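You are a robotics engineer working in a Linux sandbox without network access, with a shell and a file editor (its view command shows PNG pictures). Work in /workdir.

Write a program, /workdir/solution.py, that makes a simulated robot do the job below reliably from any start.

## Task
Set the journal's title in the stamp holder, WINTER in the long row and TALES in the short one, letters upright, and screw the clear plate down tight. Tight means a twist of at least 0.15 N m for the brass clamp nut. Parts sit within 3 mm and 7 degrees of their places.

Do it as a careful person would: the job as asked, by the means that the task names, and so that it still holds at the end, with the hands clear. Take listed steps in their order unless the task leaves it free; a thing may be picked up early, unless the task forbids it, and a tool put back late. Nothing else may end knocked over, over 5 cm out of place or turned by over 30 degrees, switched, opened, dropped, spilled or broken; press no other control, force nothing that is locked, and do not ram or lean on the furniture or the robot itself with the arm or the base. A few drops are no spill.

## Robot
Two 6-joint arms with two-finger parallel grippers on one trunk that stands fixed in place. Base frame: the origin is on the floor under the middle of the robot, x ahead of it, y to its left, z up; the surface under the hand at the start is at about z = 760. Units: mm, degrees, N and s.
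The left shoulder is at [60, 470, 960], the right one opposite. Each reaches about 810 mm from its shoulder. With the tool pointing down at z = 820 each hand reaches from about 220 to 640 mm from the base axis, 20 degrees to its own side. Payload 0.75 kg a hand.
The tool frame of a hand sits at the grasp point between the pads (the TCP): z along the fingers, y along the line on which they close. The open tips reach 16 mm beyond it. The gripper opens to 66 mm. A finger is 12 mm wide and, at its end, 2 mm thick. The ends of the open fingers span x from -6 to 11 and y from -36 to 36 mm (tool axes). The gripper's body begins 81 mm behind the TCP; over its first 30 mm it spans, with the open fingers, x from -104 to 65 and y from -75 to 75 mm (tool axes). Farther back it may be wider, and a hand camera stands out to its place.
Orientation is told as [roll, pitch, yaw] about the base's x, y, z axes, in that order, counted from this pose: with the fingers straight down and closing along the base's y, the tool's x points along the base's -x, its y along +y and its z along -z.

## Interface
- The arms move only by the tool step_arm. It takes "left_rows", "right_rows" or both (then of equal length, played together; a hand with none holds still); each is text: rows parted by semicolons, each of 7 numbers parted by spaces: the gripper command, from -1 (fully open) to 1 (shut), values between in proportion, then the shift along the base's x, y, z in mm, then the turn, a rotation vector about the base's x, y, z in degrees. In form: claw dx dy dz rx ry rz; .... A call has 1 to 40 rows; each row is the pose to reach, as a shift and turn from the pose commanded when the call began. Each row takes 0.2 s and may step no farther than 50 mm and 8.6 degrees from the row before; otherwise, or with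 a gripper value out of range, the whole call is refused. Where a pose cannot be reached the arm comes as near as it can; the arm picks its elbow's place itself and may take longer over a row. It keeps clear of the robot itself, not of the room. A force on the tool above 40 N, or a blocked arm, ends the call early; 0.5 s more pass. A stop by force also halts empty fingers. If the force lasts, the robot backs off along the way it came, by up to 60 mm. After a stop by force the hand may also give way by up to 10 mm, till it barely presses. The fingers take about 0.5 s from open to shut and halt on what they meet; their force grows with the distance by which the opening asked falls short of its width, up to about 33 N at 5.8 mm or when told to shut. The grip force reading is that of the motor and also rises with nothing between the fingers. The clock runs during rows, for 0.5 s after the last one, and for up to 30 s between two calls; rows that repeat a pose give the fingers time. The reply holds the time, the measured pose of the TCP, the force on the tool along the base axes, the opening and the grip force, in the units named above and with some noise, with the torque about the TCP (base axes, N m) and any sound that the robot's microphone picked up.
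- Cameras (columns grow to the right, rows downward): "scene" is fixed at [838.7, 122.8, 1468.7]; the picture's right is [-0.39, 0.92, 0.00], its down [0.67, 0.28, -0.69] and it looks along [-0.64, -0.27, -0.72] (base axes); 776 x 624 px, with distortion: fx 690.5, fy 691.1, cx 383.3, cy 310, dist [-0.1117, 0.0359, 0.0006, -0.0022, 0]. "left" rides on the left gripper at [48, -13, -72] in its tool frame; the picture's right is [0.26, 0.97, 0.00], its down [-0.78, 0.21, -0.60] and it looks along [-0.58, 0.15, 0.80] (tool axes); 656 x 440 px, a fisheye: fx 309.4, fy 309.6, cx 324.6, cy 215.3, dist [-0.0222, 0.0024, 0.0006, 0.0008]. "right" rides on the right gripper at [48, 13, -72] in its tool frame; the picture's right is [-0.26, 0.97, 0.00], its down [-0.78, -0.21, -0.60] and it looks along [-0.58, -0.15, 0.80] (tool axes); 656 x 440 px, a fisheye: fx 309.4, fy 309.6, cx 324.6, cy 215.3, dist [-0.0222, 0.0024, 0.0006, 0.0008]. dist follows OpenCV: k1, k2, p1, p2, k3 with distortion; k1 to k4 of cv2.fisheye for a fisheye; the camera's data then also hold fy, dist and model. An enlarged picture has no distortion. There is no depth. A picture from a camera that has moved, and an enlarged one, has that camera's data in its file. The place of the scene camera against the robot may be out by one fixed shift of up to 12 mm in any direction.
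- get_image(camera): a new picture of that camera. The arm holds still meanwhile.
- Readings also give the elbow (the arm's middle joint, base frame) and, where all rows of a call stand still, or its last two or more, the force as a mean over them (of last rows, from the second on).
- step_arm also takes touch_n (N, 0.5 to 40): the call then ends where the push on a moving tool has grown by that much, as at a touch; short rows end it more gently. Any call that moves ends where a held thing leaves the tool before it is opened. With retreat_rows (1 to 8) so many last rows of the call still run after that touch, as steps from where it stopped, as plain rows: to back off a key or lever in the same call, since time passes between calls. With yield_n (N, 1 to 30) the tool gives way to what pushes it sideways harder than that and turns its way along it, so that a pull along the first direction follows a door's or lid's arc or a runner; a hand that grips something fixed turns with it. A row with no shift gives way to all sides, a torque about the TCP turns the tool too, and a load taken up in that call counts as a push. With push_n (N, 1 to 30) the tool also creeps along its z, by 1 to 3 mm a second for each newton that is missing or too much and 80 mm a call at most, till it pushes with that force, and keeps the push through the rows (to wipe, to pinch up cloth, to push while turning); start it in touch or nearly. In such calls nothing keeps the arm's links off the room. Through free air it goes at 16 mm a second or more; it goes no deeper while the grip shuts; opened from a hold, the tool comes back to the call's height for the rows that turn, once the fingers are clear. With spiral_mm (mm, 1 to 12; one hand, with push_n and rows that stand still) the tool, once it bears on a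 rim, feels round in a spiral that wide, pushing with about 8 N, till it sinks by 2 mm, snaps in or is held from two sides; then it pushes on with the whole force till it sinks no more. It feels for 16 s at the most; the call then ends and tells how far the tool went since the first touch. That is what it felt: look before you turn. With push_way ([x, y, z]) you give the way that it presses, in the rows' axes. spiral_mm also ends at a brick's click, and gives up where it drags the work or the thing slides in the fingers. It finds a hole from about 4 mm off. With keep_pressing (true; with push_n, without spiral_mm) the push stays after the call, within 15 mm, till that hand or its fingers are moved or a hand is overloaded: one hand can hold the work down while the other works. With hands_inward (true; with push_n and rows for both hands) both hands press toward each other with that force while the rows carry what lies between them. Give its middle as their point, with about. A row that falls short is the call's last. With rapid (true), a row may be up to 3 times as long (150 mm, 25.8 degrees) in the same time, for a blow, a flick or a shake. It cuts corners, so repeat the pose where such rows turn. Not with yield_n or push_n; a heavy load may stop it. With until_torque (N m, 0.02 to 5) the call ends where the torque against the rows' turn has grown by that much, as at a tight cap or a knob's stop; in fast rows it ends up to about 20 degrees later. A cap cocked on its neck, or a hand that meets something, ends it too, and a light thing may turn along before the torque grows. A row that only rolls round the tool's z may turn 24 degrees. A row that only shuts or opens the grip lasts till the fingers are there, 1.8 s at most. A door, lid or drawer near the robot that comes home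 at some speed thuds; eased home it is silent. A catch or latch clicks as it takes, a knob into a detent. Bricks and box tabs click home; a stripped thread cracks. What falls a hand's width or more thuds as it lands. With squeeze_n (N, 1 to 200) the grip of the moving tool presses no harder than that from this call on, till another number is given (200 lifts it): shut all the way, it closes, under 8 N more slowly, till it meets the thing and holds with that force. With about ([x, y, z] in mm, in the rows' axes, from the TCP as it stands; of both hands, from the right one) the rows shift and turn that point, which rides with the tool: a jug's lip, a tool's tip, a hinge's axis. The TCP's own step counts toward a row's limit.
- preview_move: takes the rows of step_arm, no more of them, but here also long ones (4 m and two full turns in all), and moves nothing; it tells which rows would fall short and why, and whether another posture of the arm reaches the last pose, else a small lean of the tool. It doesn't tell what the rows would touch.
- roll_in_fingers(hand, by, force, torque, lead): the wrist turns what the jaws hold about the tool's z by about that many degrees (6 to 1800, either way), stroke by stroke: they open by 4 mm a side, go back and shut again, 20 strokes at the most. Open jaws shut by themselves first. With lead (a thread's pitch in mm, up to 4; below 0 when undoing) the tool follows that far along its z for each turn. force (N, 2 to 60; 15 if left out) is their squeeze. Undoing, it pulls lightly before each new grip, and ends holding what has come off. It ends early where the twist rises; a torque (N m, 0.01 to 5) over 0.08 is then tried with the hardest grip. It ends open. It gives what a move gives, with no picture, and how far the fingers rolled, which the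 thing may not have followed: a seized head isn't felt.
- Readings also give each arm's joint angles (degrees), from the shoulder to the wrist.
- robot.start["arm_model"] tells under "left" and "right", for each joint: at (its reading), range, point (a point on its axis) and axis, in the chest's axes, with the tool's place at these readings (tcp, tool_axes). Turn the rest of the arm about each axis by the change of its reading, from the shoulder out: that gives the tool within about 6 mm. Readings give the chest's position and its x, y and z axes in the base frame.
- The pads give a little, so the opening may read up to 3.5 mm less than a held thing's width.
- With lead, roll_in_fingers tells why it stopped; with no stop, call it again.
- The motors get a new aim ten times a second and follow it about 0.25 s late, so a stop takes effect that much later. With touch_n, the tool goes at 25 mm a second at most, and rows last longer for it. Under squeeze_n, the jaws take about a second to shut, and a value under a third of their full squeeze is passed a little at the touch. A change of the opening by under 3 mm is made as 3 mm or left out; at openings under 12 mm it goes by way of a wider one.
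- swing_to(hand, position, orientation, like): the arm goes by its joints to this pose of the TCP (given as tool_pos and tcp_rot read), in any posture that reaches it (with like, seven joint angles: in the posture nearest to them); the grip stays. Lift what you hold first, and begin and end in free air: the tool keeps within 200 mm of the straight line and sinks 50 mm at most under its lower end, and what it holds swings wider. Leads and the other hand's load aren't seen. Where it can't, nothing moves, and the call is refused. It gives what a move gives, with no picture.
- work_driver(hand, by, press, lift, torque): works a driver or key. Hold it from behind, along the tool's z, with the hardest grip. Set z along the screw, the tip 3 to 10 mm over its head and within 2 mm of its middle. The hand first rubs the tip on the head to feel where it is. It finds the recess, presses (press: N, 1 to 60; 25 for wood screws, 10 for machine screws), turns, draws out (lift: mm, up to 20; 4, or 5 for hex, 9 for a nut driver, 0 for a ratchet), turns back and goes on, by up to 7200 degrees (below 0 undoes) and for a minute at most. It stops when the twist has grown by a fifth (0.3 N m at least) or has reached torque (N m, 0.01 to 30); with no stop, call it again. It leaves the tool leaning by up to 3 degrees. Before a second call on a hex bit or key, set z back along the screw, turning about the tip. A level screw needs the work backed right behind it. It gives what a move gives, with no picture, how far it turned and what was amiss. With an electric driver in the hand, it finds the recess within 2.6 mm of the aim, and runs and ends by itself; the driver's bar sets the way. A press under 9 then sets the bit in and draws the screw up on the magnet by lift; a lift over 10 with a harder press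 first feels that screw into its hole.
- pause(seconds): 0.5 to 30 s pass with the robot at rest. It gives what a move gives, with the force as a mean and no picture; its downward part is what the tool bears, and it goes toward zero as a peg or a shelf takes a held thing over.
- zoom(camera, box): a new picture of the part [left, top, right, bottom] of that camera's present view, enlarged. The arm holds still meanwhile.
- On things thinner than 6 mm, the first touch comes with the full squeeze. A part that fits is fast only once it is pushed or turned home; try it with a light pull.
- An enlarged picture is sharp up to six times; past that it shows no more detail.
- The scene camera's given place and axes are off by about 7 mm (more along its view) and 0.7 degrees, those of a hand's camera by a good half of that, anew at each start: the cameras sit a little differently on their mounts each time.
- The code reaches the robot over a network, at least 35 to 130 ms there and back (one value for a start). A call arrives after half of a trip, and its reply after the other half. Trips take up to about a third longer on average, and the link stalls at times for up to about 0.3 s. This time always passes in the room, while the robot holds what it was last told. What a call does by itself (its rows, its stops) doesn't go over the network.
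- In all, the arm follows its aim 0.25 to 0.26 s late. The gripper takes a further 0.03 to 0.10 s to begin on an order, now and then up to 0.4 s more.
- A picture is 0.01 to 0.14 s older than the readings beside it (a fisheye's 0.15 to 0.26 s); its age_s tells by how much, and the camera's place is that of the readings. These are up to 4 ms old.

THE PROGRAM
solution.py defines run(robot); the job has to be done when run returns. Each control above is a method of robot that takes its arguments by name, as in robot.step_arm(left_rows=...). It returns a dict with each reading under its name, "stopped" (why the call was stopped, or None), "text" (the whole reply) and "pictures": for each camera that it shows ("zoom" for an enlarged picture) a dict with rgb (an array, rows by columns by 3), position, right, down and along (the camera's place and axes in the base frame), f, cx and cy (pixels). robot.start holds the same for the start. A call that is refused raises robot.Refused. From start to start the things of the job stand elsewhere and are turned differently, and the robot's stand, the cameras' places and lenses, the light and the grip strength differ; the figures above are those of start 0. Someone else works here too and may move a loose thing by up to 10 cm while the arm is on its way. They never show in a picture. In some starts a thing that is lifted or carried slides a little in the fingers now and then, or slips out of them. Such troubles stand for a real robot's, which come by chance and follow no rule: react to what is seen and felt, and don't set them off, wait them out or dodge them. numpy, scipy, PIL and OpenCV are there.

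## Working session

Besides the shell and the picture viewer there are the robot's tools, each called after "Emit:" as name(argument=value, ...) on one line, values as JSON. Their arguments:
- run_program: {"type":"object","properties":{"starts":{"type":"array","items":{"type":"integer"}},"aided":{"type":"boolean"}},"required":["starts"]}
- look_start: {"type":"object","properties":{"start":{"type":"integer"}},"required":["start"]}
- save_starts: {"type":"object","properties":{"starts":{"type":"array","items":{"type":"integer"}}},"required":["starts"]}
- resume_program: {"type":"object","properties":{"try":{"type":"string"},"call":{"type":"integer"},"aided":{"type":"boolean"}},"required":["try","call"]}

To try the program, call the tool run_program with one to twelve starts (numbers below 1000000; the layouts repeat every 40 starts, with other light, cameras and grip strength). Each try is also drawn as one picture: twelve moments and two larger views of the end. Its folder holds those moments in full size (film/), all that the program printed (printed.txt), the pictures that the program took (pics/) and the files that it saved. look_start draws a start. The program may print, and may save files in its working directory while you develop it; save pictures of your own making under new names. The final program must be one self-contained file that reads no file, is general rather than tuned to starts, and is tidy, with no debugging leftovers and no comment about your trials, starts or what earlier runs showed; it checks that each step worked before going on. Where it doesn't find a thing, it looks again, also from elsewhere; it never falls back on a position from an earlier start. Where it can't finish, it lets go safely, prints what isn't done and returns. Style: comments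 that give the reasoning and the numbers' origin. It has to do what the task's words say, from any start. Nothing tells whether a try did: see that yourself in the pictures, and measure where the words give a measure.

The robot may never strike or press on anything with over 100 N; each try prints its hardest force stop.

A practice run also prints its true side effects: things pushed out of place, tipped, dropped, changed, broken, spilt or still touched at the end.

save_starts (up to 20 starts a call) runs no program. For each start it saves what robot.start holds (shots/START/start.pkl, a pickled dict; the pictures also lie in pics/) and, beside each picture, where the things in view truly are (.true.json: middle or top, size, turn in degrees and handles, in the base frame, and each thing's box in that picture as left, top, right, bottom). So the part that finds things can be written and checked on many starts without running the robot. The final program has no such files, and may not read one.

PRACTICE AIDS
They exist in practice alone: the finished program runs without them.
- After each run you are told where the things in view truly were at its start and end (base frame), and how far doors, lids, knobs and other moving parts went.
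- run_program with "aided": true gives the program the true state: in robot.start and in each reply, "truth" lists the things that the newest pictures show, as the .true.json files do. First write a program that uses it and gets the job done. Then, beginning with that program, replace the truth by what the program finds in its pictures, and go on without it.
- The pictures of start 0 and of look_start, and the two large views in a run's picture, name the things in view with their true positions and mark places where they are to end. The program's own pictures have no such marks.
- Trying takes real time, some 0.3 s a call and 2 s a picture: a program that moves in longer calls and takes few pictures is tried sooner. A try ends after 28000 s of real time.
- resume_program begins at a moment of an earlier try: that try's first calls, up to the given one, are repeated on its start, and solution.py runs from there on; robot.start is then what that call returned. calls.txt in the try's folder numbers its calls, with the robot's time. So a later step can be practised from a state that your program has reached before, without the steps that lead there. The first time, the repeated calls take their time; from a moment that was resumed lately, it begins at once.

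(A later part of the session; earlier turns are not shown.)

```bash
cd /workdir; cat src/a_base.py src/b_view.py
```

```text
"""Set WINTER / TALES in the stamp holder and screw the clear plate down.

The arms' readings are out by several degrees, so both arms first calibrate
themselves on pictures of the table. From then on everything is measured with
the hand cameras, right before it is touched. Lengths are in mm, angles in
degrees, and a pose is a 4 x 4 matrix in the base frame.
"""
import contextlib
import copy
import functools
import itertools

import cv2
import numpy as np
from scipy.optimize import least_squares
from scipy.spatial.transform import Rotation

TABLE = 760.0                       # height of the table, from the task


class Trouble(Exception):
    """A step did not work out; the message says what was seen or felt."""


# ---------------------------------------------------------------- geometry

def turn(vector):
    return Rotation.from_rotvec(np.radians(vector)).as_matrix()


def turn_of(rotation):
    return np.degrees(Rotation.from_matrix(rotation).as_rotvec())


def about(axis, angle):
    """Rotation about the x (0), y (1) or z (2) axis."""
    i, j = (axis + 1) % 3, (axis + 2) % 3
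    rotation = np.eye(3)
    rotation[i, i] = rotation[j, j] = np.cos(np.radians(angle))
    rotation[j, i] = np.sin(np.radians(angle))
    rotation[i, j] = -rotation[j, i]
    return rotation


def pose(position=(0, 0, 0), rotation=np.eye(3)):
    matrix = np.eye(4)
    matrix[:3, :3], matrix[:3, 3] = rotation, position
    return matrix


def flat(x, y, z, yaw):
    return pose((x, y, z), about(2, yaw))


def raised(frame, height):
    return pose((0, 0, height)) @ frame


def inverse(frame):
    return pose(-frame[:3, :3].T @ frame[:3, 3], frame[:3, :3].T)


def at(frame, points):
    return np.asarray(points, float) @ frame[:3, :3].T + frame[:3, 3]


def length(vector):
    return np.linalg.norm(vector, axis=-1)


def unit(vector):
    return vector / (length(vector)[..., None] + 1e-12)


def angle_of(y, x):
    return np.degrees(np.arctan2(y, x))


def arc_of(cosine):
    return np.degrees(np.arccos(np.clip(cosine, -1, 1)))


def yaw_of(frame):
    return angle_of(frame[1, 0], frame[0, 0])


def wrapped(angle, period=360):
    return (angle + period / 2) % period - period / 2


def apart(a, b):
    """Distance of two poses, as seen from above."""
    return length(a[:2, 3] - b[:2, 3])


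def corners(xs, ys, zs):
    return np.array(list(itertools.product(xs, ys, zs)), float)
# ---------------------------------------------------------------- pictures

# Channels of a picture. The colour ones are log ratios, so that shadows and
# exposure drop out and a colour cast is a mere offset. Against the table, wood
# reads 0.5 in WARM, the stamps' rubber 0.8 in RED and brass 0.3 in YELLOW. TINT is
# RED smoothed and amplified, so that the clear plate takes 0.3 and more off it.
LIGHT, WARM, RED, YELLOW, TINT = range(5)


def sample(image, pixels, outside=0):
    grid = pixels.reshape(-1, pixels.shape[-2], 2).astype(np.float32)
    values = cv2.remap(image, grid, None, cv2.INTER_LINEAR,
                       borderMode=cv2.BORDER_CONSTANT, borderValue=outside)
    return values.reshape(pixels.shape[:-1])


def disc(radius):
    return cv2.getStructuringElement(cv2.MORPH_ELLIPSE, (2 * int(radius) + 1,) * 2)


class View:
    """An enlarged (so undistorted) hand picture and the place of its camera."""

    def __init__(self, picture, arm):
        self.f = picture["f"]
        self.centre = np.array([picture["cx"], picture["cy"]])
        # The offset of 12 grey levels keeps grain in dark parts out of the ratios.
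        r, g, b = cv2.split(cv2.GaussianBlur(picture["rgb"].astype(np.float32), (0, 0), 0.8) + 12)
        warm, red = np.log(r / b), np.log(r / g)
        # Wood is 2.2 times as WARM as it is RED, so it drops out of YELLOW.
        self.channels = [(r + g + b) / 3, warm, red, warm - 2.2 * red,
                         4 * cv2.GaussianBlur(red, (0, 0), 2)]
        self.arm, self.joints, self.width = arm, arm.joints, arm.width
        self.place()

    def place(self, tool=None):
        """Takes the camera's place from the arm's present calibration."""
        self.tool = self.arm.tool_at(self.joints) if tool is None else tool
        self.camera = self.tool @ self.arm.mount
        self.eye = self.camera[:3, 3]
        self.hidden = self.mask([at(self.tool, part) for part in finger_hulls(self.width)], 3)

    def unmasked(self):
        """The same view, for a held thing, which may lie in front of the fingers."""
        view = copy.copy(self)
        view.hidden = np.zeros_like(self.hidden)
        return view

    def depth(self, points):
        return (points - self.eye) @ self.camera[:3, 2]

    def pixels(self, points):
        local = (points - self.eye) @ self.camera[:3, :3]
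        return self.centre + self.f * local[..., :2] / np.maximum(local[..., 2:], 1)

    def rays(self, pixels):
        """Lines of sight in the camera's own axes."""
        slope = (np.asarray(pixels, float) - self.centre) / self.f
        return np.concatenate([slope, np.ones_like(slope[..., :1])], -1)

    def on_level(self, pixels, height):
        return meet_level(self.camera, self.rays(pixels), height)

    def shows(self, points):
        return sample(self.hidden, self.pixels(points), 1) == 0

    def values(self, channel, points):
        return sample(self.channels[channel], self.pixels(points))

    def blobs(self, mask, least):
        """The pixels (column, row) of each connected part of a mask outside the fingers."""
        _, parts, stats, _ = cv2.connectedComponentsWithStats(np.uint8(mask & (self.hidden == 0)))
        return [np.argwhere(parts[y:y + h, x:x + w] == part)[:, ::-1] + (x, y)
                for part, (x, y, w, h, area) in enumerate(stats) if part and area >= least]

    def mask(self, bodies, grow=0):
        """The pixels covered by convex bodies, each given by its corners."""
        mask = np.zeros(self.channels[LIGHT].shape, np.uint8)
        for points in bodies:
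            sixteenths = np.clip(self.pixels(points) * 16, -2e5, 2e5).round().astype(np.int32)
            cv2.fillConvexPoly(mask, cv2.convexHull(sixteenths), 1, cv2.LINE_8, 4)
        return cv2.dilate(mask, disc(grow))


def meet_level(camera, rays, height):
    rays = rays @ camera[:3, :3].T
    return camera[:3, 3] + rays * (height - camera[2, 3]) / np.minimum(rays[..., 2:], -0.05)


def level_grid(middle, half, step, height):
    """Points of a level square; x runs along the columns and y along the rows."""
    steps = np.arange(-half, half + step / 2, step)
    return np.stack(np.broadcast_arrays(middle[0] + steps, middle[1] + steps[:, None], height), -1)


# An edge model is a table of sample points on an object. Its columns: the point,
# the edge's direction, the side on which the channel is higher (zeros: either
# side), the channel.

def edge(start, end, higher, channel, step=1.5, trim=1.0):
    start, end = np.asarray(start, float), np.asarray(end, float)
    span, along = length(end - start), unit(end - start)
    count = int(max(0, span - 2 * trim) / step) + 1
    stations = np.linspace(trim, span - trim, count) if count > 1 else np.array([span / 2])
    return np.c_[start + stations[:, None] * along, np.tile(np.r_[along, higher, channel], (count, 1))]


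def outline(view, frame, body, channel, sign=1, step=1.5):
    """The silhouette of a convex body; sign tells if the channel is higher inside."""
    hull = cv2.convexHull(view.pixels(at(frame, body)).astype(np.float32), returnPoints=False)[:, 0]
    eye, rows = at(inverse(frame), view.eye), []
    for a, b in zip(body[hull], body[np.roll(hull, 1)]):
        inward = unit(np.cross(a - eye, b - eye))
        inward *= np.sign(inward @ (body.mean(0) - eye))
        rows.append(edge(a, b, sign * inward, channel, step, trim=min(1, length(a - b) / 2)))
    return np.vstack(rows)


def project_edges(view, frame, edges):
    """Pixels of the sample points, and their normals toward the higher side."""
    pixels = view.pixels(at(frame, edges[:, :3]))
    along, higher = (view.pixels(at(frame, edges[:, :3] + 0.1 * edges[:, i:i + 3])) - pixels
                     for i in (3, 6))
    normals = unit(along)[:, ::-1] * (1, -1)
    return pixels, normals * np.where(np.sum(higher * normals, 1) < 0, -1, 1)[:, None]


def find_edges(view, frame, edges, reach, hidden):
    """Looks along each normal, up to reach pixels, for the step in the channel.

    Returns the steps' pixels, the normals, weights (0 where there is no step),
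    and which points are in view at all.
    """
    pixels, normals = project_edges(view, frame, edges)
    shifts = np.arange(-reach - 2, reach + 3)
    across = pixels[:, None] + normals[:, None] * shifts[:, None]
    profiles = np.zeros(across.shape[:2], np.float32)
    for channel in np.unique(edges[:, 9]).astype(int):
        rows = edges[:, 9] == channel
        beside = 1.5 * normals[rows, None, ::-1] * (1, -1)
        values = sum(sample(view.channels[channel], across[rows] + k * beside) for k in (-1, 0, 1)) / 3
        profiles[rows] = values / (values.mean(1, keepdims=True) + 1) if channel == LIGHT else values
    slopes = profiles[:, 2:] - profiles[:, :-2]
    slopes = np.where(edges[:, 6:9].any(1)[:, None], slopes, abs(slopes))
    blind = cv2.dilate(sample(hidden, across, 1), np.ones((1, 5), np.uint8))[:, 2:-2] > 0
    before, middle, after = slopes[:, :-2], slopes[:, 1:-1], slopes[:, 2:]
    # 0.04 is about three times the grain's share in a slope.
    peaks = (middle >= before) & (middle > after) & (middle > 0.04) & ~blind
    merit = peaks * np.sqrt(abs(middle)) * np.exp(-0.7 * (shifts[2:-2] / reach) ** 2)
    best = np.arange(len(edges)), merit.argmax(1)
    a, b, c = before[best], middle[best], after[best]
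    shift = best[1] - reach + peaks[best] * 0.5 * (a - c) / np.minimum(a - 2 * b + c, -1e-6)
    seen = ~blind[:, reach] & (view.depth(at(frame, edges[:, :3])) > 15)
    return pixels + normals * shift[:, None], normals, seen * peaks[best] * np.clip(b / 0.16, 0, 1), seen


def fit(views, frame, model, slack, reaches, covers=()):
    """Moves a pose till the model's edges lie on those in the views.

    model(view, pose) gives the edges, slack how far each of the three shifts and
    three turns (object axes) may be expected to go, reaches the search ranges in
    mm, one per round, and covers any bodies that hide part of the object.
    Returns the pose, the share of edge points that fit, and their number.
    """
    start, stiffness = frame, 1 / np.square(slack)
    hiddens = [view.hidden | view.mask(covers, 2) for view in views]
    for reach in reaches:
        sightings = []
        for view, hidden in zip(views, hiddens):
            edges = model(view, frame)
            pixels = max(2, round(reach * view.f / length(frame[:3, 3] - view.eye)))
            sightings.append((view, edges[:, :3], pixels, *find_edges(view, frame, edges, pixels, hidden)))
        for iteration in range(4):
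            back = inverse(frame) @ start
            matrix, pull = np.diag(stiffness), stiffness * np.r_[back[:3, 3], turn_of(back[:3, :3])]
            fitting = visible = 0
            for view, points, pixels, targets, normals, weights, seen in sightings:
                local = at(inverse(view.camera) @ frame, points)
                misses = np.sum((targets - view.pixels(at(frame, points))) * normals, 1)
                slopes = np.c_[normals, -np.sum(normals * local[:, :2], 1) / local[:, 2]]
                slopes = slopes * view.f / local[:, 2:] @ view.camera[:3, :3].T @ frame[:3, :3]
                slopes = np.c_[slopes, np.radians(np.cross(points, slopes))]
                trust = 0.5 * weights / (1 + (misses / max(0.7, pixels / (2 + iteration))) ** 2) ** 2
                matrix, pull = matrix + slopes.T * trust @ slopes, pull + slopes.T @ (trust * misses)
                fitting, visible = fitting + np.sum((weights > 0) & (abs(misses) < 1.6)), visible + seen.sum()
            change = np.linalg.solve(matrix, pull)
            frame = frame @ pose(change[:3], turn(change[3:]))
    return frame, fitting / max(visible, 1), fitting


def plan_view(views, middle, half, step, height):
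    """The views merged into one picture from above, of things at that height.

    Returns its grid of points, its LIGHT, WARM and RED (0 on the table),
    and where anything was seen. The steepest view of a spot counts most.
    """
    grid = level_grid(middle, half, step, height)
    maps, weights = np.zeros((3, *grid.shape[:2])), np.zeros(grid.shape[:2])
    for view in views:
        weight = view.shows(grid) * (view.depth(grid) > 15) * unit(view.eye - grid)[..., 2] ** 20
        light = np.log(np.maximum(view.values(LIGHT, grid), 12) / np.percentile(view.channels[LIGHT], 80))
        maps += weight * np.array([light] + [view.values(channel, grid) - view.arm.cast[channel]
                                             for channel in (WARM, RED)])
        weights += weight
    return grid, (maps / np.maximum(weights, 1e-12)).astype(np.float32), weights > 1e-4


def best_match(grid, maps, pattern, half, yaws, method=cv2.TM_CCOEFF_NORMED):
    """Where a pattern correlates best with maps from above, as (pose, correlation).

    pattern(x, y) gives one array per map, for points up to half from its middle.
    """
    step = grid[0, 1, 0] - grid[0, 0, 0]
    margin = round(half / step)
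    patch = level_grid((0, 0), margin * step, step, 0.0)
    padded = [np.pad(values, margin) for values in maps]
    # A faint chequer gives blank parts a defined (and low) correlation.
    padded = [np.float32(values + 0.02 * (np.indices(values.shape).sum(0) % 2)) for values in padded]
    best = None, -1
    for yaw in yaws:
        x, y, _ = np.moveaxis(patch @ about(2, yaw), -1, 0)
        scores = np.mean([cv2.matchTemplate(values, np.float32(template), method)
                          for values, template in zip(padded, pattern(x, y))], 0)
        place = np.unravel_index(scores.argmax(), scores.shape)
        if scores[place] > best[1]:
            best = flat(*grid[place], yaw), scores[place]
    return best


def within(x, y, half_x, half_y):
    return (abs(x) < half_x) & (abs(y) < half_y)
```

```bash
cd /workdir; cat src/c1_labels.py src/c2_holder.py src/c3_parts.py
```

```text
# ---------------------------------------------------------------- stamps

# A stamp is 14 x 14 x 42 mm. Its frame is in the middle of the label on its top,
# x to the letter's right, y to its head.
STAMP = corners((-7, 7), (-7, 7), (-42, 0))
WOOD = corners((-7, 7), (-7, 7), (-38, 0))
RUBBER = corners((-6, 6), (-6, 6), (-42, -38))
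LABEL = 6.1                         # half the label's width, measured
TURNABLE = "HINOS"                  # letters that read the same upside down
# Outlines of the printed letters, traced in sixtieths of LABEL; a hole follows "|".
GLYPHS = {
    "A": "-40,-41 -24,-41 -17,-20 16,-20 24,-41 40,-41 9,41 -10,41 | -13,-7 12,-7 0,30",
    "D": "-35,41 -35,-41 0,-41 14,-38 24,-32 33,-21 38,-2 36,14 30,27 21,35 10,40 | -19,28 "
         "2,28 13,24 20,14 22,1 20,-12 14,-22 4,-28 -19,-28",
    "E": "-31,41 -31,-41 34,-41 34,-28 -15,-28 -15,-6 28,-6 28,7 -15,7 -15,28 31,28 31,41",
    "H": "-34,41 -34,-41 -18,-41 -18,-6 18,-6 18,-41 34,-41 34,41 18,41 18,8 -18,8 -18,41",
    "I": "-9,41 -9,-41 8,-41 8,41",
    "L": "-28,41 -28,-41 32,-41 32,-28 -12,-28 -12,41",
    "N": "-35,41 -35,-41 -21,-41 -21,22 15,-41 34,-41 34,41 20,41 20,-22 -16,41",
    "O": "0,40 -16,37 -29,29 -37,16 -39,0 -36,-17 -28,-30 -16,-37 0,-40 15,-37 28,-29 36,-16 "
         "39,0 36,16 28,29 15,37 | 0,28 12,25 20,15 23,0 20,-15 12,-25 0,-28 -13,-25 -21,-15 "
         "-24,0 -21,15 -13,25",
    "P": "-32,41 -32,-41 -16,-41 -16,-12 7,-12 20,-8 30,-1 35,14 32,28 23,37 8,41 | -16,28 "
         "5,28 14,26 18,15 15,5 6,1 -16,1",
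    "R": "-35,41 -35,-41 -20,-41 -20,-10 2,-10 19,-41 37,-41 17,-7 29,1 35,16 31,31 21,38 8,41 "
         "| -20,28 6,28 15,25 19,16 16,7 7,3 -20,3",
    "S": "-24,35 -30,28 -32,16 -29,7 -19,0 13,-9 18,-15 17,-24 6,-30 -11,-28 -20,-18 -35,-20 "
         "-27,-34 -11,-41 10,-41 22,-36 30,-29 34,-18 30,-5 20,3 -12,12 -17,19 -12,28 0,30 "
         "10,28 16,20 31,23 25,35 12,41 -8,41",
    "T": "-35,41 -35,28 -9,28 -9,-41 8,-41 8,28 34,28 34,41",
    "W": "-41,30 -26,-31 -12,-31 0,16 11,-31 25,-31 41,30 30,30 18,-17 6,30 -6,30 -19,-17 "
         "-30,30",
}


def ring(points, sign, channel, step):
    """Edges round a level loop about the origin; sign tells if the channel is higher inside."""
    return np.vstack([edge(a, b, -sign * unit((a + b) * (1, 1, 0)), channel, step, min(0.6, length(a - b) / 2))
                      for a, b in zip(points, np.roll(points, -1, 0))])


def label_picture(letter):
    """Paper (1) and ink (0), at 16 pixels a millimetre."""
    loops = [np.array([point.split(",") for point in loop.split()], float) * LABEL / 60
             for loop in GLYPHS[letter].split("|")]
    sixteenths = [((loop * 16 + 159.5) * 16).round().astype(np.int32) for loop in loops]
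    picture = cv2.fillPoly(np.ones((320, 320), np.float32), sixteenths, 0, cv2.LINE_8, 4)
    return cv2.GaussianBlur(picture, (0, 0), 4)


def label_border(view, frame):
    """Colour tells paper from wood in any light, but is blurred: it serves only from close by."""
    close = view.f / length(frame[:3, 3] - view.eye) > 5.5
    return BORDERS[WARM if close else LIGHT]


SQUARE = np.array([(-1.0, -1, 0), (1, -1, 0), (1, 1, 0), (-1, 1, 0)])
BORDERS = {LIGHT: ring(LABEL * SQUARE, 1, LIGHT, 0.5), WARM: ring(LABEL * SQUARE, -1, WARM, 0.5)}
LABEL_PICTURES = {letter: label_picture(letter) for letter in GLYPHS}
LABEL_GRID = level_grid((0, 0), 5.2, 0.4, 0.0)


def printed(letter, points):
    return sample(LABEL_PICTURES[letter], points[..., :2] * 16 + 159.5)


def normalised(values):
    values = values.ravel() - values.mean()
    return values / (length(values) + 1e-9)


def ink_moments(points):
    """The ink's middle, and its size as a share of a typical letter's (3.2 mm rms)."""
    middle = points.mean(0)
    return middle, np.sqrt(np.mean(length(points - middle) ** 2)) / 3.2


def letter_bank():
    """Every letter at every sixth degree, centred and scaled by its ink."""
    keys, patterns, fine = [], [], level_grid((0, 0), 5, 0.1, 0.0)
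    for letter in GLYPHS:
        middle, size = ink_moments(fine[printed(letter, fine) < 0.5])
        for yaw in range(0, 360, 6):
            keys.append((yaw, middle, size))
            patterns.append(normalised(printed(letter, middle + size * LABEL_GRID @ about(2, yaw))))
    return keys, np.array(patterns)


BANK_KEYS, BANK_PATTERNS = letter_bank()
SQUARE_KEYS = list(itertools.product(GLYPHS, range(0, 360, 90)))
SQUARE_PATTERNS = np.array([normalised(printed(letter, LABEL_GRID @ about(2, yaw)))
                            for letter, yaw in SQUARE_KEYS])


def ink_map(view, distance):
    """Brightness as a share of that round about (strokes are under 3.5 mm wide): no shadows."""
    light = view.channels[LIGHT]
    return light / cv2.morphologyEx(light, cv2.MORPH_CLOSE, disc(1.75 * view.f / distance))


def read_square(view, ink, frame):
    """What a label at that pose shows, as (likeness, letter, the letter's turn on it)."""
    scores = SQUARE_PATTERNS @ normalised(sample(ink, view.pixels(at(frame, LABEL_GRID))))
    return scores.max(), *SQUARE_KEYS[scores.argmax()]


def standing_stamps(view):
    """The upright stamps in a view, as (letter, pose, merit). A label's size gives its height."""
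    height, found = TABLE + 46, []
    ink = ink_map(view, view.eye[2] - height)
    for pixels in view.blobs(ink < 0.62, 20):
        middle, size = ink_moments(view.on_level(pixels, height))
        # Beyond a slant of 42 degrees a label on a stamp's side would pass for its top.
        if not 0.6 < size < 1.5 or arc_of(unit(view.eye - middle)[2]) > 42:
            continue
        scores = BANK_PATTERNS @ normalised(sample(ink, view.pixels(middle + size * LABEL_GRID)))
        for index in np.argsort(-scores)[:8]:
            if scores[index] < 0.65:
                break
            yaw, glyph_middle, glyph_size = BANK_KEYS[index]
            guess = flat(*view.eye + (middle - view.eye) * glyph_size / size, yaw) @ pose(-glyph_middle)
            frame, share, count = fit([view], guess, label_border, (3, 3, 20, 0.1, 0.1, 20),
                                      (0.8, 0.8, 0.4))
            likeness, letter, turned = read_square(view, ink, frame)
            # True readings have a likeness of 0.9 and more.
            if likeness > 0.85 and share > 0.7 and count > 65:
                # A stamp stands on the table (42), the rack (58) or something between.
                if 35 < frame[2, 3] - TABLE < 64:
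                    found.append((letter, flat(*frame[:3, 3], yaw_of(frame) + turned), count))
                break
    return found


def lying(x, y, z, yaw):
    """The pose of a stamp that lies with its middle there and its top toward the yaw."""
    return flat(x, y, z, yaw) @ pose((21, 0, 0), about(1, 90))


def is_lying(frame):
    return frame[2, 2] < 0.5


def middle_of(frame):
    return at(frame, (0, 0, -21))


def lying_edges(view, frame):
    return np.vstack([outline(view, frame, np.vstack([WOOD, RUBBER]), WARM, step=1.2),
                      outline(view, frame, RUBBER, RED, step=1.2)])


def lying_stamps(view, standing):
    """The stamps on their side in a view, as (None, pose, merit): each has a red end."""
    found, covers = [], [at(frame, STAMP) for frame in standing]
    scale = view.f / (view.eye[2] - TABLE)
    red = (view.channels[RED] > view.arm.cast[RED] + 0.55) & (view.mask(covers, 2.5 * scale) == 0)
    for pixels in view.blobs(red, 6 * scale ** 2):
        foot, size = ink_moments(view.on_level(pixels, TABLE + 10))
        if size > 2.5 or length(foot - view.eye) > 330:
            continue
        best = None, 0, 0
        for yaw in range(0, 360, 15):
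            guess = lying(*foot[:2], TABLE + 7, yaw) @ pose((0, 0, 19))
            # Only where the body would lie on something of wood's colour.
            if np.median(view.values(WARM, at(guess, corners([-7], (-4, 0, 4), (-34, -27, -20))))) \
                    > view.arm.cast[WARM] + 0.25:
                best = max(best, fit([view], guess, lying_edges, (8, 6, 6, 12, 0.1, 0.1),
                                     (4, 3, 1.5, 0.6), covers), key=lambda result: result[2])
        frame, share, count = best
        if share > 0.6 and count > 60 and 2 < middle_of(frame)[2] - TABLE < 38:
            found.append((None, lying(*middle_of(frame), angle_of(frame[1, 2], frame[0, 2])), count))
    return found


def held_stamp(view, expected):
    """The pose of the stamp in the fingers, by its label, or None.

    Between the pads it can only slide in their plane and swing about their line.
    """
    view, ink = view.unmasked(), ink_map(view, length(expected[:3, 3] - view.eye))
    pinch = view.tool @ pose(PINCH)
    guesses = [pinch @ pose((x, 0, z), about(1, swing)) @ inverse(pinch) @ expected
               for x in range(-9, 10) for z in range(-9, 13, 3) for swing in range(-32, 33, 8)]
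    guesses.sort(key=lambda guess: -read_square(view, ink, guess)[0])
    slack = np.r_[3, 3, 3, 1.5 + 15 * abs(view.tool[:3, 1] @ expected[:3, :3])]
    for guess in guesses[:6]:
        frame, share, _ = fit([view], guess, label_border, slack, (1.0, 0.6, 0.3))
        if share > 0.8 and read_square(view, ink, frame)[0] > 0.85:
            return frame
    return None
# ---------------------------------------------------------------- the holder

# The holder's frame lies on the table under its middle, x in reading direction and
# y toward the long row, at the back. All sizes are measured on its pictures.
PITCH, ROW, POCKET = 17.1, 18.0, 7.3       # pocket spacing, rows' offset, half a pocket
FLOOR, RAILS, STUD_TOP = 8.0, 26.0, 67.5
STUD_X = 75.0
TYPE_HIGH, PLATE_HIGH, NUT_HIGH = 50.0, 56.0, 70.0     # tops of the parts in their places
TITLE = [(letter, (index - (len(word) - 1) / 2) * PITCH, y)
         for word, y in (("WINTER", ROW), ("TALES", -ROW)) for index, letter in enumerate(word)]
STUDS = [corners((x - 3, x + 3), (-3, 3), (6, STUD_TOP)) for x in (-STUD_X, STUD_X)]
HOLDER = [corners((-95, 95), (-45, 45), (0, 8)), corners((-62, 62), (-34, 34), (0, RAILS))] + STUDS


def holder_creases():
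    """Edges of the chamfers round the pockets; the channel column numbers their kinds."""
    rows = []
    for kind, (y, z) in enumerate([(34, 24.5), (32.5, 26), (26.8, 26), (25.3, 24.5), (10.7, 24.5), (9.2, 26)]):
        for side in (0, 1):
            line = (-1) ** side * y
            rows.append(edge((-60, line, z), (60, line, z), (0, 1, 0), 2 * kind + side, 3))
    for kind, (x, z) in enumerate([(POCKET, 23.5), (-POCKET, 23.5), (8.5, 24.7), (-8.5, 24.7)]):
        for _, middle, y in TITLE:
            rows.append(edge((middle + x, y - 6, z), (middle + x, y + 6, z), (1, 0, 0), 12 + kind, 2))
    for kind, (x, z) in enumerate([(62, 23.5), (-62, 23.5), (60.8, 24.7), (-60.8, 24.7)]):
        for y in (ROW, -ROW):
            rows.append(edge((x, y - 6, z), (x, y + 6, z), (1, 0, 0), 16 + kind, 1))
    return np.vstack(rows)


CREASES = holder_creases()


def holder_pattern(x, y):
    """Dark pockets in a brown block on a grey base."""
    block, base = within(x, y, 62, 34), within(x, y, 95, 45)
    pockets = sum(within(x - px, y - py, POCKET, POCKET) for _, px, py in TITLE)
    return -0.3 * base - 0.4 * block - 0.6 * pockets, 0.5 * block - 0.15 * base


def spot_holder(views, middle, half):
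    grid, maps, _ = plan_view(views, middle, half, 2.0, TABLE + RAILS - 4)
    frame, score = best_match(grid, maps[:2], holder_pattern, 100, range(0, 360, 4))
    return raised(frame, 4 - RAILS), score


def best_move(score, reach, heights):
    """The move (x, y, z, yaw) of up to reach mm that scores highest; z only if heights is set."""
    def best(move, *spans):
        return max((move + step for step in np.array(list(itertools.product(*spans)))), key=score)

    shifts, move = np.arange(-reach, reach + 0.1, 0.5), np.zeros(4)
    for _ in range(2):
        move = best(move, [0], shifts, [0], 0.7 * shifts)
        move = best(move, shifts, shifts, [0], [0])
    for step in (0.4, 0.4, 0.2, 0.2, 0.1, 0.1):
        near = np.array([-step, 0, step])
        move = best(move, near, near, 2 * near if heights else [0], near)
    return move


def fit_holder(views, frame, reach, title, covers):
    """Refines the holder's pose by its creases and by the part of the title that is set.

    Returns the pose, or None if the holder is not there.
    """
    bodies = [at(frame, stud) for stud in STUDS] + [at(frame, STAMP + (x, y, TYPE_HIGH)) for _, x, y in title]
    crease_sights, label_sights, grid = [], [], LABEL_GRID[::2, ::2]
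    for view in views:
        hidden = view.hidden | view.mask(covers)
        pixels, normals = project_edges(view, frame, CREASES)
        shown = sample(cv2.dilate(hidden | view.mask(bodies), disc(8)), pixels[None], 1)[0] == 0
        if shown.any():
            crease_sights.append((view, np.log(view.channels[LIGHT]), CREASES[shown], normals[shown]))
        for letter, x, y in title:
            points = grid + (x, y, TYPE_HIGH)
            if not sample(hidden, view.pixels(at(frame, points)), 1).any():
                label_sights.append((view, points, normalised(printed(letter, grid))))

    def contrast(moved):
        # Which side of a crease is brighter depends on the light, but is the same for
        # all creases of one kind. So slopes are summed by kind before their sign is dropped.
        total = 0
        for view, light, creases, normals in crease_sights:
            pixels = view.pixels(at(moved, creases[:, :3]))
            after, before = sample(light, np.array([pixels + normals, pixels - normals]))
            total += abs(np.bincount(creases[:, 9].astype(int), np.clip(after - before, -0.15, 0.15))).sum()
        return total / max(sum(len(sight[2]) for sight in crease_sights), 1)

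    def likeness(moved):
        return sum(pattern @ normalised(view.values(LIGHT, at(moved, points)))
                   for view, points, pattern in label_sights) / max(len(label_sights), 2)

    def score(move):
        return 10 * contrast(frame @ flat(*move)) + likeness(frame @ flat(*move))

    found = frame @ flat(*best_move(score, reach, len(views) > 1))
    NOTE("holder", contrast(found), likeness(found), len(label_sights), inverse(frame) @ found)
    # In place the contrast is about 0.1 and the likeness 0.9.
    return found if contrast(found) > 0.06 or likeness(found) > 0.7 else None
# ---------------------------------------------------------------- rack, plate and nuts

# Each has its frame in the middle of its top, x along its length. Sizes as measured.
RACK = corners((-88, 88), (-66, 66), (-16, 0))
PLATE = corners((-90, 90), (-27, 27), (-6, 0))
CIRCLE = np.array([about(2, angle)[:, 0] for angle in range(0, 360, 10)])
NUT = np.vstack([11.7 * CIRCLE, 11.7 * CIRCLE - (0, 0, 14)])
NUT_EDGES = np.vstack([ring(4.3 * CIRCLE, 0, LIGHT, 1), ring(11.8 * CIRCLE - (0, 0, 1), 1, YELLOW, 3)])


def find_rack(views, stamps):
    """The wooden slab round which most stamps stand."""
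    middle = np.median([frame[:3, 3] for frame in stamps], 0)
    grid, maps, _ = plan_view(views, middle, 180, 2.0, TABLE + 16)
    frame, _ = best_match(grid, [np.clip(maps[WARM], 0, 0.35)], lambda x, y: [within(x, y, 88, 66)],
                              104, range(0, 180, 3))
    frame, share, _ = fit(views, frame, lambda view, frame: outline(view, frame, RACK, WARM, step=3),
                          (4, 4, 0.1, 0.01, 0.01, 3), (5, 3, 1.5), [at(stamp, STAMP) for stamp in stamps])
    return frame if share > 0.5 else None


def plate_edges(view, frame):
    return outline(view, frame, PLATE, TINT, -1, 2)


def find_plate(views):
    """The plate, on the ribs of its board or flat on the table, by the step in tint round it."""
    def pattern(x, y):
        return np.gradient(cv2.GaussianBlur(np.float32(~within(x, y, 90, 27)), (0, 0), 0.8))

    fits = []
    for height in (TABLE + 19, TABLE + 3):
        grid, maps, _ = plan_view(views, (400, -300), 330, 2.0, height)
        # Stronger steps count no more than the plate's own, of 0.03 a cell.
        slopes = np.clip(np.gradient(maps[RED]), -0.03, 0.03)
        frame, _ = best_match(grid, slopes, pattern, 96, range(0, 180, 2), cv2.TM_CCORR)
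        fits.append(fit(views, raised(frame, 3), plate_edges, (4, 4, 4, 0.1, 0.1, 3), (5, 3, 1.5, 0.7)))
    frame, share, _ = max(fits, key=lambda result: result[1])
    return frame if share > 0.5 else None


def nut_edges(view, frame):
    """The bore and the knurled rim of the top; the nut's side mirrors its surroundings."""
    return NUT_EDGES


def nuts_in(view):
    """The nuts in a view, as (None, pose, merit)."""
    found, scale = [], view.f / (view.eye[2] - TABLE)
    brass = cv2.GaussianBlur(view.channels[YELLOW], (0, 0), 0.7 * scale) > view.arm.cast[YELLOW] + 0.2
    for pixels in view.blobs(brass, 150 * scale ** 2):
        # The top's size tells roughly how far away it is: it measures 2.7 in truth.
        middle, size = ink_moments(view.on_level(pixels, TABLE + 16))
        for distance in (2.7 / size, 1):
            guess = pose(view.eye + (middle - view.eye) * distance)
            frame, share, count = fit([view], guess, nut_edges, (6, 6, 8, 0.1, 0.1, 0.1), (4, 2, 1, 0.6))
            if share > 0.55 and count > 35:
                found.append((None, frame, count))
                break
    return found


def merged(sightings, spacing):
    """One (letter, pose) per thing: the best sighting, at the mean place of those near it."""
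    things = []
    for letter, frame, _ in sorted(sightings, key=lambda sighting: -sighting[2]):
        if all(apart(frame, other) > spacing for _, other in things):
            places = [other[:3, 3] for name, other, _ in sightings if name == letter and apart(frame, other) < 6]
            things.append((letter, pose(np.mean(places, 0), frame[:3, :3])))
    return things


def open_table(views):
    """Points of the table, each with its distance from anything that is not bare table."""
    grid, maps, seen = plan_view(views, (400, -100), 300, 2.0, TABLE)
    light, warm, red = (cv2.medianBlur(values, 5) for values in maps)
    # Shadows take less than 1 off the light; the robot's own stand is darker.
    bare = seen & (light > -1) & (abs(warm) < 0.2) & (abs(red) < 0.12)
    room = 2.0 * cv2.distanceTransform(np.pad(np.uint8(bare), 1), cv2.DIST_L2, 5)[1:-1, 1:-1]
    return grid[::8, ::8].reshape(-1, 3), room[::8, ::8].ravel()
```

```bash
cd /workdir; cat src/d_arm.py
```

```text
# ---------------------------------------------------------------- the arms

# Links, from robot.start["arm_model"]: the upper arm has a crank at the elbow.
UPPER_ARM, CRANK, FOREARM, HAND = 300.0, 59.55, 300.0, 199.8
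# Joint ranges kept to: inside the model's, and clear of the stretched elbow
# and the straight wrist, where small moves of the tool need large ones.
JOINT_LOW = np.array([-150, -80, 24, -110, 22, -166])
JOINT_HIGH = np.array([150, 65, 165, 110, 120, 166])
# A soft joint rests DROOP beyond its command and trails it by FRICTION either way.
# The second rows count per unit of load (mm that the hand sinks per degree of
# the joint). All fitted to some 200 free moves, which then end within about 1 mm.
DROOP = np.array([[0, -0.31, 0.36, 0, 0, 0], [0, 0.18, 0, 0.26, 0.32, 0]])
FRICTION = np.array([[0.1, 0.07, 0.44, 0.1, 0.18, 0.14], [0, 0.09, 0, 0, 0, 0]])
FINE_JOINTS = [1, 3, 4, 5]
FINGERS_DOWN = np.diag([-1.0, 1.0, -1.0])
# The hand cameras in their tool frames, from the task.
MOUNTS = {"left": pose((48, -13, -72), turn((-31.2, -24.01, 72.45))),
          "right": pose((48, 13, -72), turn((-25.7, -33.38, 100.78)))}
# Parts of the hand picture to enlarge: 56 degrees wide ahead of the fingers,
# 40 degrees wide round their tips, and between them to the end of a held plate.
WIDE, CLOSE, BEHIND = [198, 10, 458, 270], [228, 50, 428, 250], [198, 140, 458, 400]
WIDE_OPEN = 66.0
# The fingers toe in, so they hold with their tips, whose middle is at PINCH.
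PINCH = np.array([3.4, 0, 16.2])
# At this height of the TCP a hanging stamp clears the studs by 15 mm.
CRUISE = TABLE + 126


def overhead(tool):
    return raised(tool, max(0, CRUISE - tool[2, 3]))


def finger_hulls(width):
    """Convex parts of both fingers in the tool frame, measured on silhouettes."""
    blade = np.vstack([corners((-1.54, 8.41), (-0.07, 1.67), [16.2]),
                       corners((-30, 21.1), (8.9, 33.9), [-52])])
    root = corners((-30, 19), (12, 70), (-30, -52))
    return [(part + (0, width / 2, 0)) * (1, side, 1) for part in (blade, root) for side in (1, -1)]


def filled(part, spacing):
    """Points all through a body with eight corners."""
    cell = part.reshape(2, 2, 2, 3)
    for axis in range(3):
        count = int(length(np.diff(cell, axis=axis)).max() / spacing) + 2
        cell = np.linspace(cell.take(0, axis), cell.take(1, axis), count, axis=axis)
    return cell.reshape(-1, 3)


@functools.cache
def hand_points(opening):
    """The fingers, their carriages, the camera and (as the task gives it) the gripper's body."""
    behind = [corners((-30, 20), (-75, 75), (-52, -81)), corners((25, 68), (-35, 35), (-59, -81)),
              corners((-104, 65), (-75, 75), (-81, -111))]
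    return np.vstack([filled(part, 6) for part in finger_hulls(opening)[:2]]
                     + [filled(part, 10) for part in finger_hulls(opening)[2:] + behind])


def meets_stand(tool):
    """The arms stand on a slab; preview_move keeps the hand 180 mm ahead or 870 mm high."""
    x, _, z = at(tool, hand_points(WIDE_OPEN)).T
    return np.any((x < 185) & (z < 872))


class Arm:
    """One arm. Poses are true ones: the calibration is applied both ways."""

    def __init__(self, robot, side):
        self.robot, self.side = robot, side
        self.shoulder = np.add(robot.start["chest position"],
                               robot.start["arm_model"][side]["point"][1]).round()
        self.errors, self.mount = np.zeros((3, 6)), MOUNTS[side]
        self.opening, self.cast, self.trim = WIDE_OPEN, np.zeros(5), np.zeros(6)
        self.aim, self.command, self.drift = None, None, 0
        self.read(robot.start)

    def forward(self, joints):
        waist = about(2, joints[0])
        forearm = waist @ about(1, joints[1] + joints[2])
        hand = forearm @ about(2, joints[3]) @ about(1, joints[4]) @ about(2, joints[5])
        elbow = self.shoulder + waist @ about(1, joints[1]) @ (CRANK, 0, UPPER_ARM)
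        return pose(elbow + FOREARM * forearm[:, 2] + HAND * hand[:, 2], hand)

    def solve(self, tool):
        """Joint angles for a tool pose, with the elbow up and the wrist unflipped."""
        wrist = tool[:3, 3] - HAND * tool[:3, 2] - self.shoulder
        span, upper = length(wrist), np.hypot(CRANK, UPPER_ARM)
        waist, lean = angle_of(wrist[1], wrist[0]), angle_of(length(wrist[:2]), wrist[2])
        shoulder = (lean - angle_of(CRANK, UPPER_ARM)
                    - arc_of((upper ** 2 + span ** 2 - FOREARM ** 2) / (2 * upper * span)))
        forearm = lean + arc_of((FOREARM ** 2 + span ** 2 - upper ** 2) / (2 * FOREARM * span))
        hand = (about(2, waist) @ about(1, forearm)).T @ tool[:3, :3]
        return np.array([waist, shoulder, forearm - shoulder, angle_of(hand[1, 2], hand[0, 2]),
                         arc_of(hand[2, 2]), angle_of(hand[2, 1], -hand[2, 0])])

    def misreading(self, joints):
        """A joint's true angle less its reading: an offset and a wave of two per turn."""
        phase = np.radians(2 * joints)
        return self.errors[0] + self.errors[1] * np.sin(phase) + self.errors[2] * np.cos(phase)

    def tool_at(self, joints):
        return self.forward(joints + self.misreading(joints))

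    def joints_for(self, tool):
        joints = self.solve(tool)
        return joints - self.misreading(joints - self.errors[0])

    def reaches(self, tool):
        """Whether a pose can be reached from above."""
        return all(np.all((JOINT_LOW < joints) & (joints < JOINT_HIGH))
                   for joints in map(self.joints_for, (overhead(tool), tool))) and not meets_stand(tool)

    def read(self, reply):
        rotation = Rotation.from_euler("xyz", reply[self.side + "_tcp_rot"], degrees=True)
        self.joints = self.solve(pose(reply[self.side + "_tool_pos"],
                                      rotation.as_matrix() @ FINGERS_DOWN))
        self.width = reply[self.side + "_gripper_width"]
        self.reply = reply

    @property
    def tool(self):
        return self.tool_at(self.joints)

    def levers(self, joints, point):
        """How far a point of the tool goes per degree of each joint."""
        return np.array([at(self.forward(joints + step), point) for step in np.eye(6)]) \
            - at(self.forward(joints), point)

    def command_for(self, joints, sense):
        """The command under which joints that move in that sense (or 0) get there."""
        load = -self.levers(joints, (-10, 0, -120))[:, 2]
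        return joints - DROOP[0] - DROOP[1] * load + sense * (FRICTION[0] + FRICTION[1] * load)

    def anchor(self):
        """Rows count from the last command, so make that known with an absolute move."""
        self.aim, self.trim = raised(self.tool, 2), np.zeros(6)
        self.swing(self.command_for(self.joints_for(self.aim), 0))

    def swing(self, command):
        tool, self.command = self.forward(command), command
        angles = Rotation.from_matrix(tool[:3, :3] @ FINGERS_DOWN).as_euler("xyz", degrees=True)
        self.read(self.robot.swing_to(hand=self.side, position=tool[:3, 3].tolist(),
                                      orientation=angles.tolist(),
                                      like=list(self.reply[self.side + "_joint angles"])))
        self.drift = 0

    def send(self, commands):
        """Plays joint commands as rows of step_arm."""
        for first in range(0, len(commands), 40):
            batch, origin = commands[first:first + 40], self.forward(self.command)
            rows = [np.r_[1 - 2 * self.opening / WIDE_OPEN, tool[:3, 3] - origin[:3, 3],
                          turn_of(tool[:3, :3] @ origin[:3, :3].T)]
                    for tool in map(self.forward, batch)]
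            text = ";".join(" ".join(f"{value:.3f}" for value in row) for row in rows)
            self.read(self.robot.step_arm(**{self.side + "_rows": text}))
            self.command, self.drift = batch[-1], self.drift + 0.012
            reason = self.reply["stopped"] or next((key for key in self.reply if "out of reach" in key), None)
            if reason:
                self.anchor()
                raise Trouble(f"the {self.side} arm did not get there: {reason}")

    def line(self, start, goal, step):
        """Poses along a straight line. The hand turns as the joints would turn it,
        which keeps the twist joint inside its range."""
        a, b = self.solve(start), self.solve(goal)
        hands = [self.forward(a + (b - a) * t)[:3, :3] for t in np.linspace(0, 1, 7)]
        swing = sum(length(turn_of(p.T @ q)) for p, q in zip(hands, hands[1:]))
        count = int(max(length(goal[:3, 3] - start[:3, 3]) / step, swing / 5.5)) + 1
        return [pose(start[:3, 3] + (goal[:3, 3] - start[:3, 3]) * t,
                     self.forward(a + (b - a) * t)[:3, :3]) for t in np.arange(1, count + 1) / count]

    def glide(self, *legs):
        """Follows legs (pose, mm per row), leading each moving joint by its friction.

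        The lead is taken off at the end, or the joints would creep on.
        """
        commands, last, sense = [], self.joints_for(self.aim) + self.trim, np.zeros(6)
        for goal, step in legs:
            for tool in self.line(self.aim, goal, step):
                joints = self.joints_for(tool) + self.trim
                moving = abs(joints - last) > 0.06
                sense, last = np.where(moving, np.sign(joints - last), sense), np.where(moving, joints, last)
                commands.append(self.command_for(joints, sense))
            self.aim = goal
        self.send(commands + [commands[-1], self.command_for(joints, 0)])

    def travel(self, goal):
        """Up, across and down to a pose, above everything on the table."""
        self.trim = np.zeros(6)
        self.glide((overhead(self.aim), 12), (overhead(goal), 28), (goal, 12))
        self.renew_command()

    def renew_command(self):
        """The robot's idea of the last command creeps away from ours with every call."""
        if self.drift > 0.12:
            self.swing(self.command)

    def park(self):
        self.travel(pose((300, 0.77 * self.shoulder[1], TABLE + 200), FINGERS_DOWN))

    def settle(self, goal, point=PINCH, tolerance=0.9, yaw_tolerance=1.0):
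        """Comes down to a pose in free air, again and again till a point of the tool is there.

        What it misses by is trimmed off the shoulder and the wrist, whose steps are
        finer than the waist's. The trim stays for the way further down.
        """
        for attempt in range(6):
            self.glide((raised(goal, 9), 8), (goal, 4))
            # The height scatters most and matters least, so it is trimmed by half only.
            miss = (at(goal, point) - at(self.tool, point)) * (1, 1, 0.5)
            yaw = turn_of(goal[:3, :3] @ self.tool[:3, :3].T)[2]
            yaws = [turn_of(self.forward(self.joints + step)[:3, :3] @ self.forward(self.joints)[:3, :3].T)[2]
                    for step in np.eye(6)]
            effects = np.c_[self.levers(self.joints, point), yaws][FINE_JOINTS]
            self.trim[FINE_JOINTS] += 0.6 * np.clip(np.linalg.solve(effects.T, np.r_[miss, yaw]), -0.8, 0.8)
            if length(miss[:2]) < tolerance and abs(miss[2]) < 2 and abs(yaw) < yaw_tolerance:
                return
        if length(miss) > 5:
            raise Trouble(f"the {self.side} hand stays {length(miss):.0f} mm off its place")

    def lower(self, goal, step=4.0):
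        """Straight down to a pose, or till something is met; returns the height left.

        Friction hides light touches from the force reading, but the arm is a spring of
        1.5 N a mm, and in free air it sticks for 6 mm at most: staying further behind
        its aim means a touch, of some 10 N.
        """
        while (left := self.tool[2, 3] - goal[2, 3]) > 1.5:
            behind = self.tool[2, 3] - self.aim[2, 3]
            if behind > 6.5:
                self.aim = raised(self.aim, behind - 0.5)
                self.send([self.command_for(self.joints_for(self.aim) + self.trim, 0)])
                break
            self.glide((raised(goal, left - behind - np.clip(min(step, 8 - behind), 2, max(left, 2))), 4.1))
        return left

    def stir(self, radius):
        """Bears down with some 5 N and goes round, so that a part caught on an edge slips in."""
        middle = raised(self.aim, -3.5)
        self.glide(*[(pose(radius * side) @ middle, 4) for side in CIRCLE[np.arange(0, 60, 6) % 36]], (middle, 4))

    def twist(self, angle, step):
        """Turns the last joint alone to that angle, by so many degrees a row."""
        start, self.aim = self.command, self.aim @ flat(0, 0, 0, angle - self.command[5])
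        self.send(np.linspace(start, np.r_[start[:5], angle], int(abs(angle - start[5]) / step) + 2)[1:])

    def grip(self, opening):
        """Sets the fingers' gap; 0 shuts them with full force."""
        self.opening = opening
        self.send([self.command] * 3)

    def look(self, box=WIDE):
        # A picture is up to 0.26 s old, so the arm must have been still for longer.
        self.read(self.robot.pause(seconds=0.5))
        return View(self.robot.zoom(camera=self.side, box=box)["pictures"]["zoom"], self)

    def vantages(self, point, distance, headings, tilts=(-15, 0, -30, 15)):
        """Reachable tool poses that have a point in the middle of the WIDE view.

        At no tilt the fingers point down and the view slants by 23 degrees toward
        the heading; a negative tilt makes it steeper.
        """
        sight = at(self.mount, distance * np.array([0, -0.24, 0.97]))
        for tilt, heading in itertools.product(tilts, headings):
            rotation = about(2, heading) @ about(1, -tilt) @ FINGERS_DOWN
            tool = pose(point - rotation @ sight, rotation)
            if self.reaches(tool):
                yield tool


# ---------------------------------------------------------------- calibration

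def table_features(view):
    """SIFT features of the table's pattern: their lines of sight and descriptors."""
    step = 0.5
    grid = level_grid(view.on_level(np.array([[328, 328]]), TABLE)[0], 190, step, TABLE)
    light = view.values(LIGHT, grid)
    pattern = np.clip(128 + 600 * (light / (cv2.GaussianBlur(light, (0, 0), 12) + 1) - 1), 0, 255)
    usable = view.shows(grid) & (length(grid - view.eye) < 340) & (view.values(WARM, grid) < 0.5)
    keys, descriptors = cv2.SIFT_create(900, contrastThreshold=0.008).detectAndCompute(
        pattern.astype(np.uint8), cv2.erode(usable.astype(np.uint8), disc(8)))
    points = grid[0, 0] + step * np.array([(*key.pt, 0) for key in keys]).reshape(-1, 3)
    return points, view.rays(view.pixels(points)), descriptors


def table_matches(views):
    """Per pair of views, the lines of sight to the same spots of the table."""
    features, matches = [table_features(view) for view in views], []
    for i, j in itertools.combinations(range(len(views)), 2):
        (points_i, rays_i, looks_i), (points_j, rays_j, looks_j) = features[i], features[j]
        # Uncalibrated views disagree by up to 45 mm, less than the pattern's repeat.
        near = length(points_i[:, None] - points_j) < 45
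        if near.sum() < 50:
            continue
        pairs = np.array([(found[0].queryIdx, found[0].trainIdx) for found in
                          cv2.BFMatcher().knnMatch(looks_i, looks_j, 2, near.astype(np.uint8))
                          if len(found) == 2 and found[0].distance < 0.75 * found[1].distance])
        if len(pairs) < 8:
            continue
        a, b = points_i[pairs[:, 0], :2].copy(), points_j[pairs[:, 1], :2].copy()
        _, agree = cv2.estimateAffine2D(a, b, ransacReprojThreshold=1.2)
        if agree is not None and agree.sum() >= 8:
            pairs = pairs[agree[:, 0] > 0][:60]
            matches.append((i, j, rays_i[pairs[:, 0]], rays_j[pairs[:, 1]]))
    return matches


def find_fingers(arm, views):
    """Shifts the camera's mount till the fingers' outline lies on that in the views."""
    def model(view, frame):
        edges = np.vstack([outline(view, frame, blade, LIGHT, -1, 1.0)
                           for blade in finger_hulls(view.width)[:2]])
        return edges[edges[:, 2] > -10]

    for view in views:
        view.place(np.eye(4))
        view.hidden[:] = 0
    fingers, share, _ = fit(views, np.eye(4), model, (4, 4, 7, 0.01, 0.01, 0.01), (9, 5, 2, 1, 0.5))
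    if share > 0.5:
        arm.mount = inverse(fingers) @ arm.mount
    for view in views:
        view.place()
    return share


def table_colour(views):
    """The table's channels in one camera: it is the brighter half of what is seen."""
    values = np.hstack([[channel[::8, ::8].ravel() for channel in view.channels] for view in views])
    return np.median(values[:, values[LIGHT] > np.median(values[LIGHT])], 1)


def calibrate(arms, views):
    """Fits the joints' errors and the cameras' turn so that all views agree on the table.

    Returns the median disagreement that is left.
    """
    for arm in arms:
        own = [view for view in views if view.arm is arm]
        find_fingers(arm, own)
        arm.cast = table_colour(own)
    mounts, matches = [arm.mount for arm in arms], table_matches(views)
    # Expected sizes of the offsets, the waves and the mount's turn, as measured.
    spread = np.r_[1.2, 0.5, 0.5, 3, 1.5, 3, [0.3] * 12, [0.4] * 3]

    def disagreement(values):
        for arm, mount, errors in zip(arms, mounts, values.reshape(len(arms), -1) * spread):
            arm.errors = errors[:18].reshape(3, 6)
            arm.mount = pose(PINCH, turn(errors[18:])) @ pose(-PINCH) @ mount
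        cameras = [view.arm.tool_at(view.joints) @ view.arm.mount for view in views]
        return np.vstack([meet_level(cameras[i], a, TABLE) - meet_level(cameras[j], b, TABLE)
                          for i, j, a, b in matches])[:, :2]

    def misfit(values, scale):
        # Wrong matches count for little, but the expected sizes count in full: they
        # alone tell an offset of the twist joint from a turn of the camera.
        misses = disagreement(values).ravel() / scale
        return np.r_[np.sign(misses) * np.sqrt(np.log1p(misses ** 2)), 0.7 * values]

    values = np.zeros(len(arms) * len(spread))
    for scale in (6, 1.5, 0.4):
        values = least_squares(misfit, values, args=(scale,), max_nfev=12).x
    left = np.median(length(disagreement(values)))
    for view in views:
        view.place()
    return left
```

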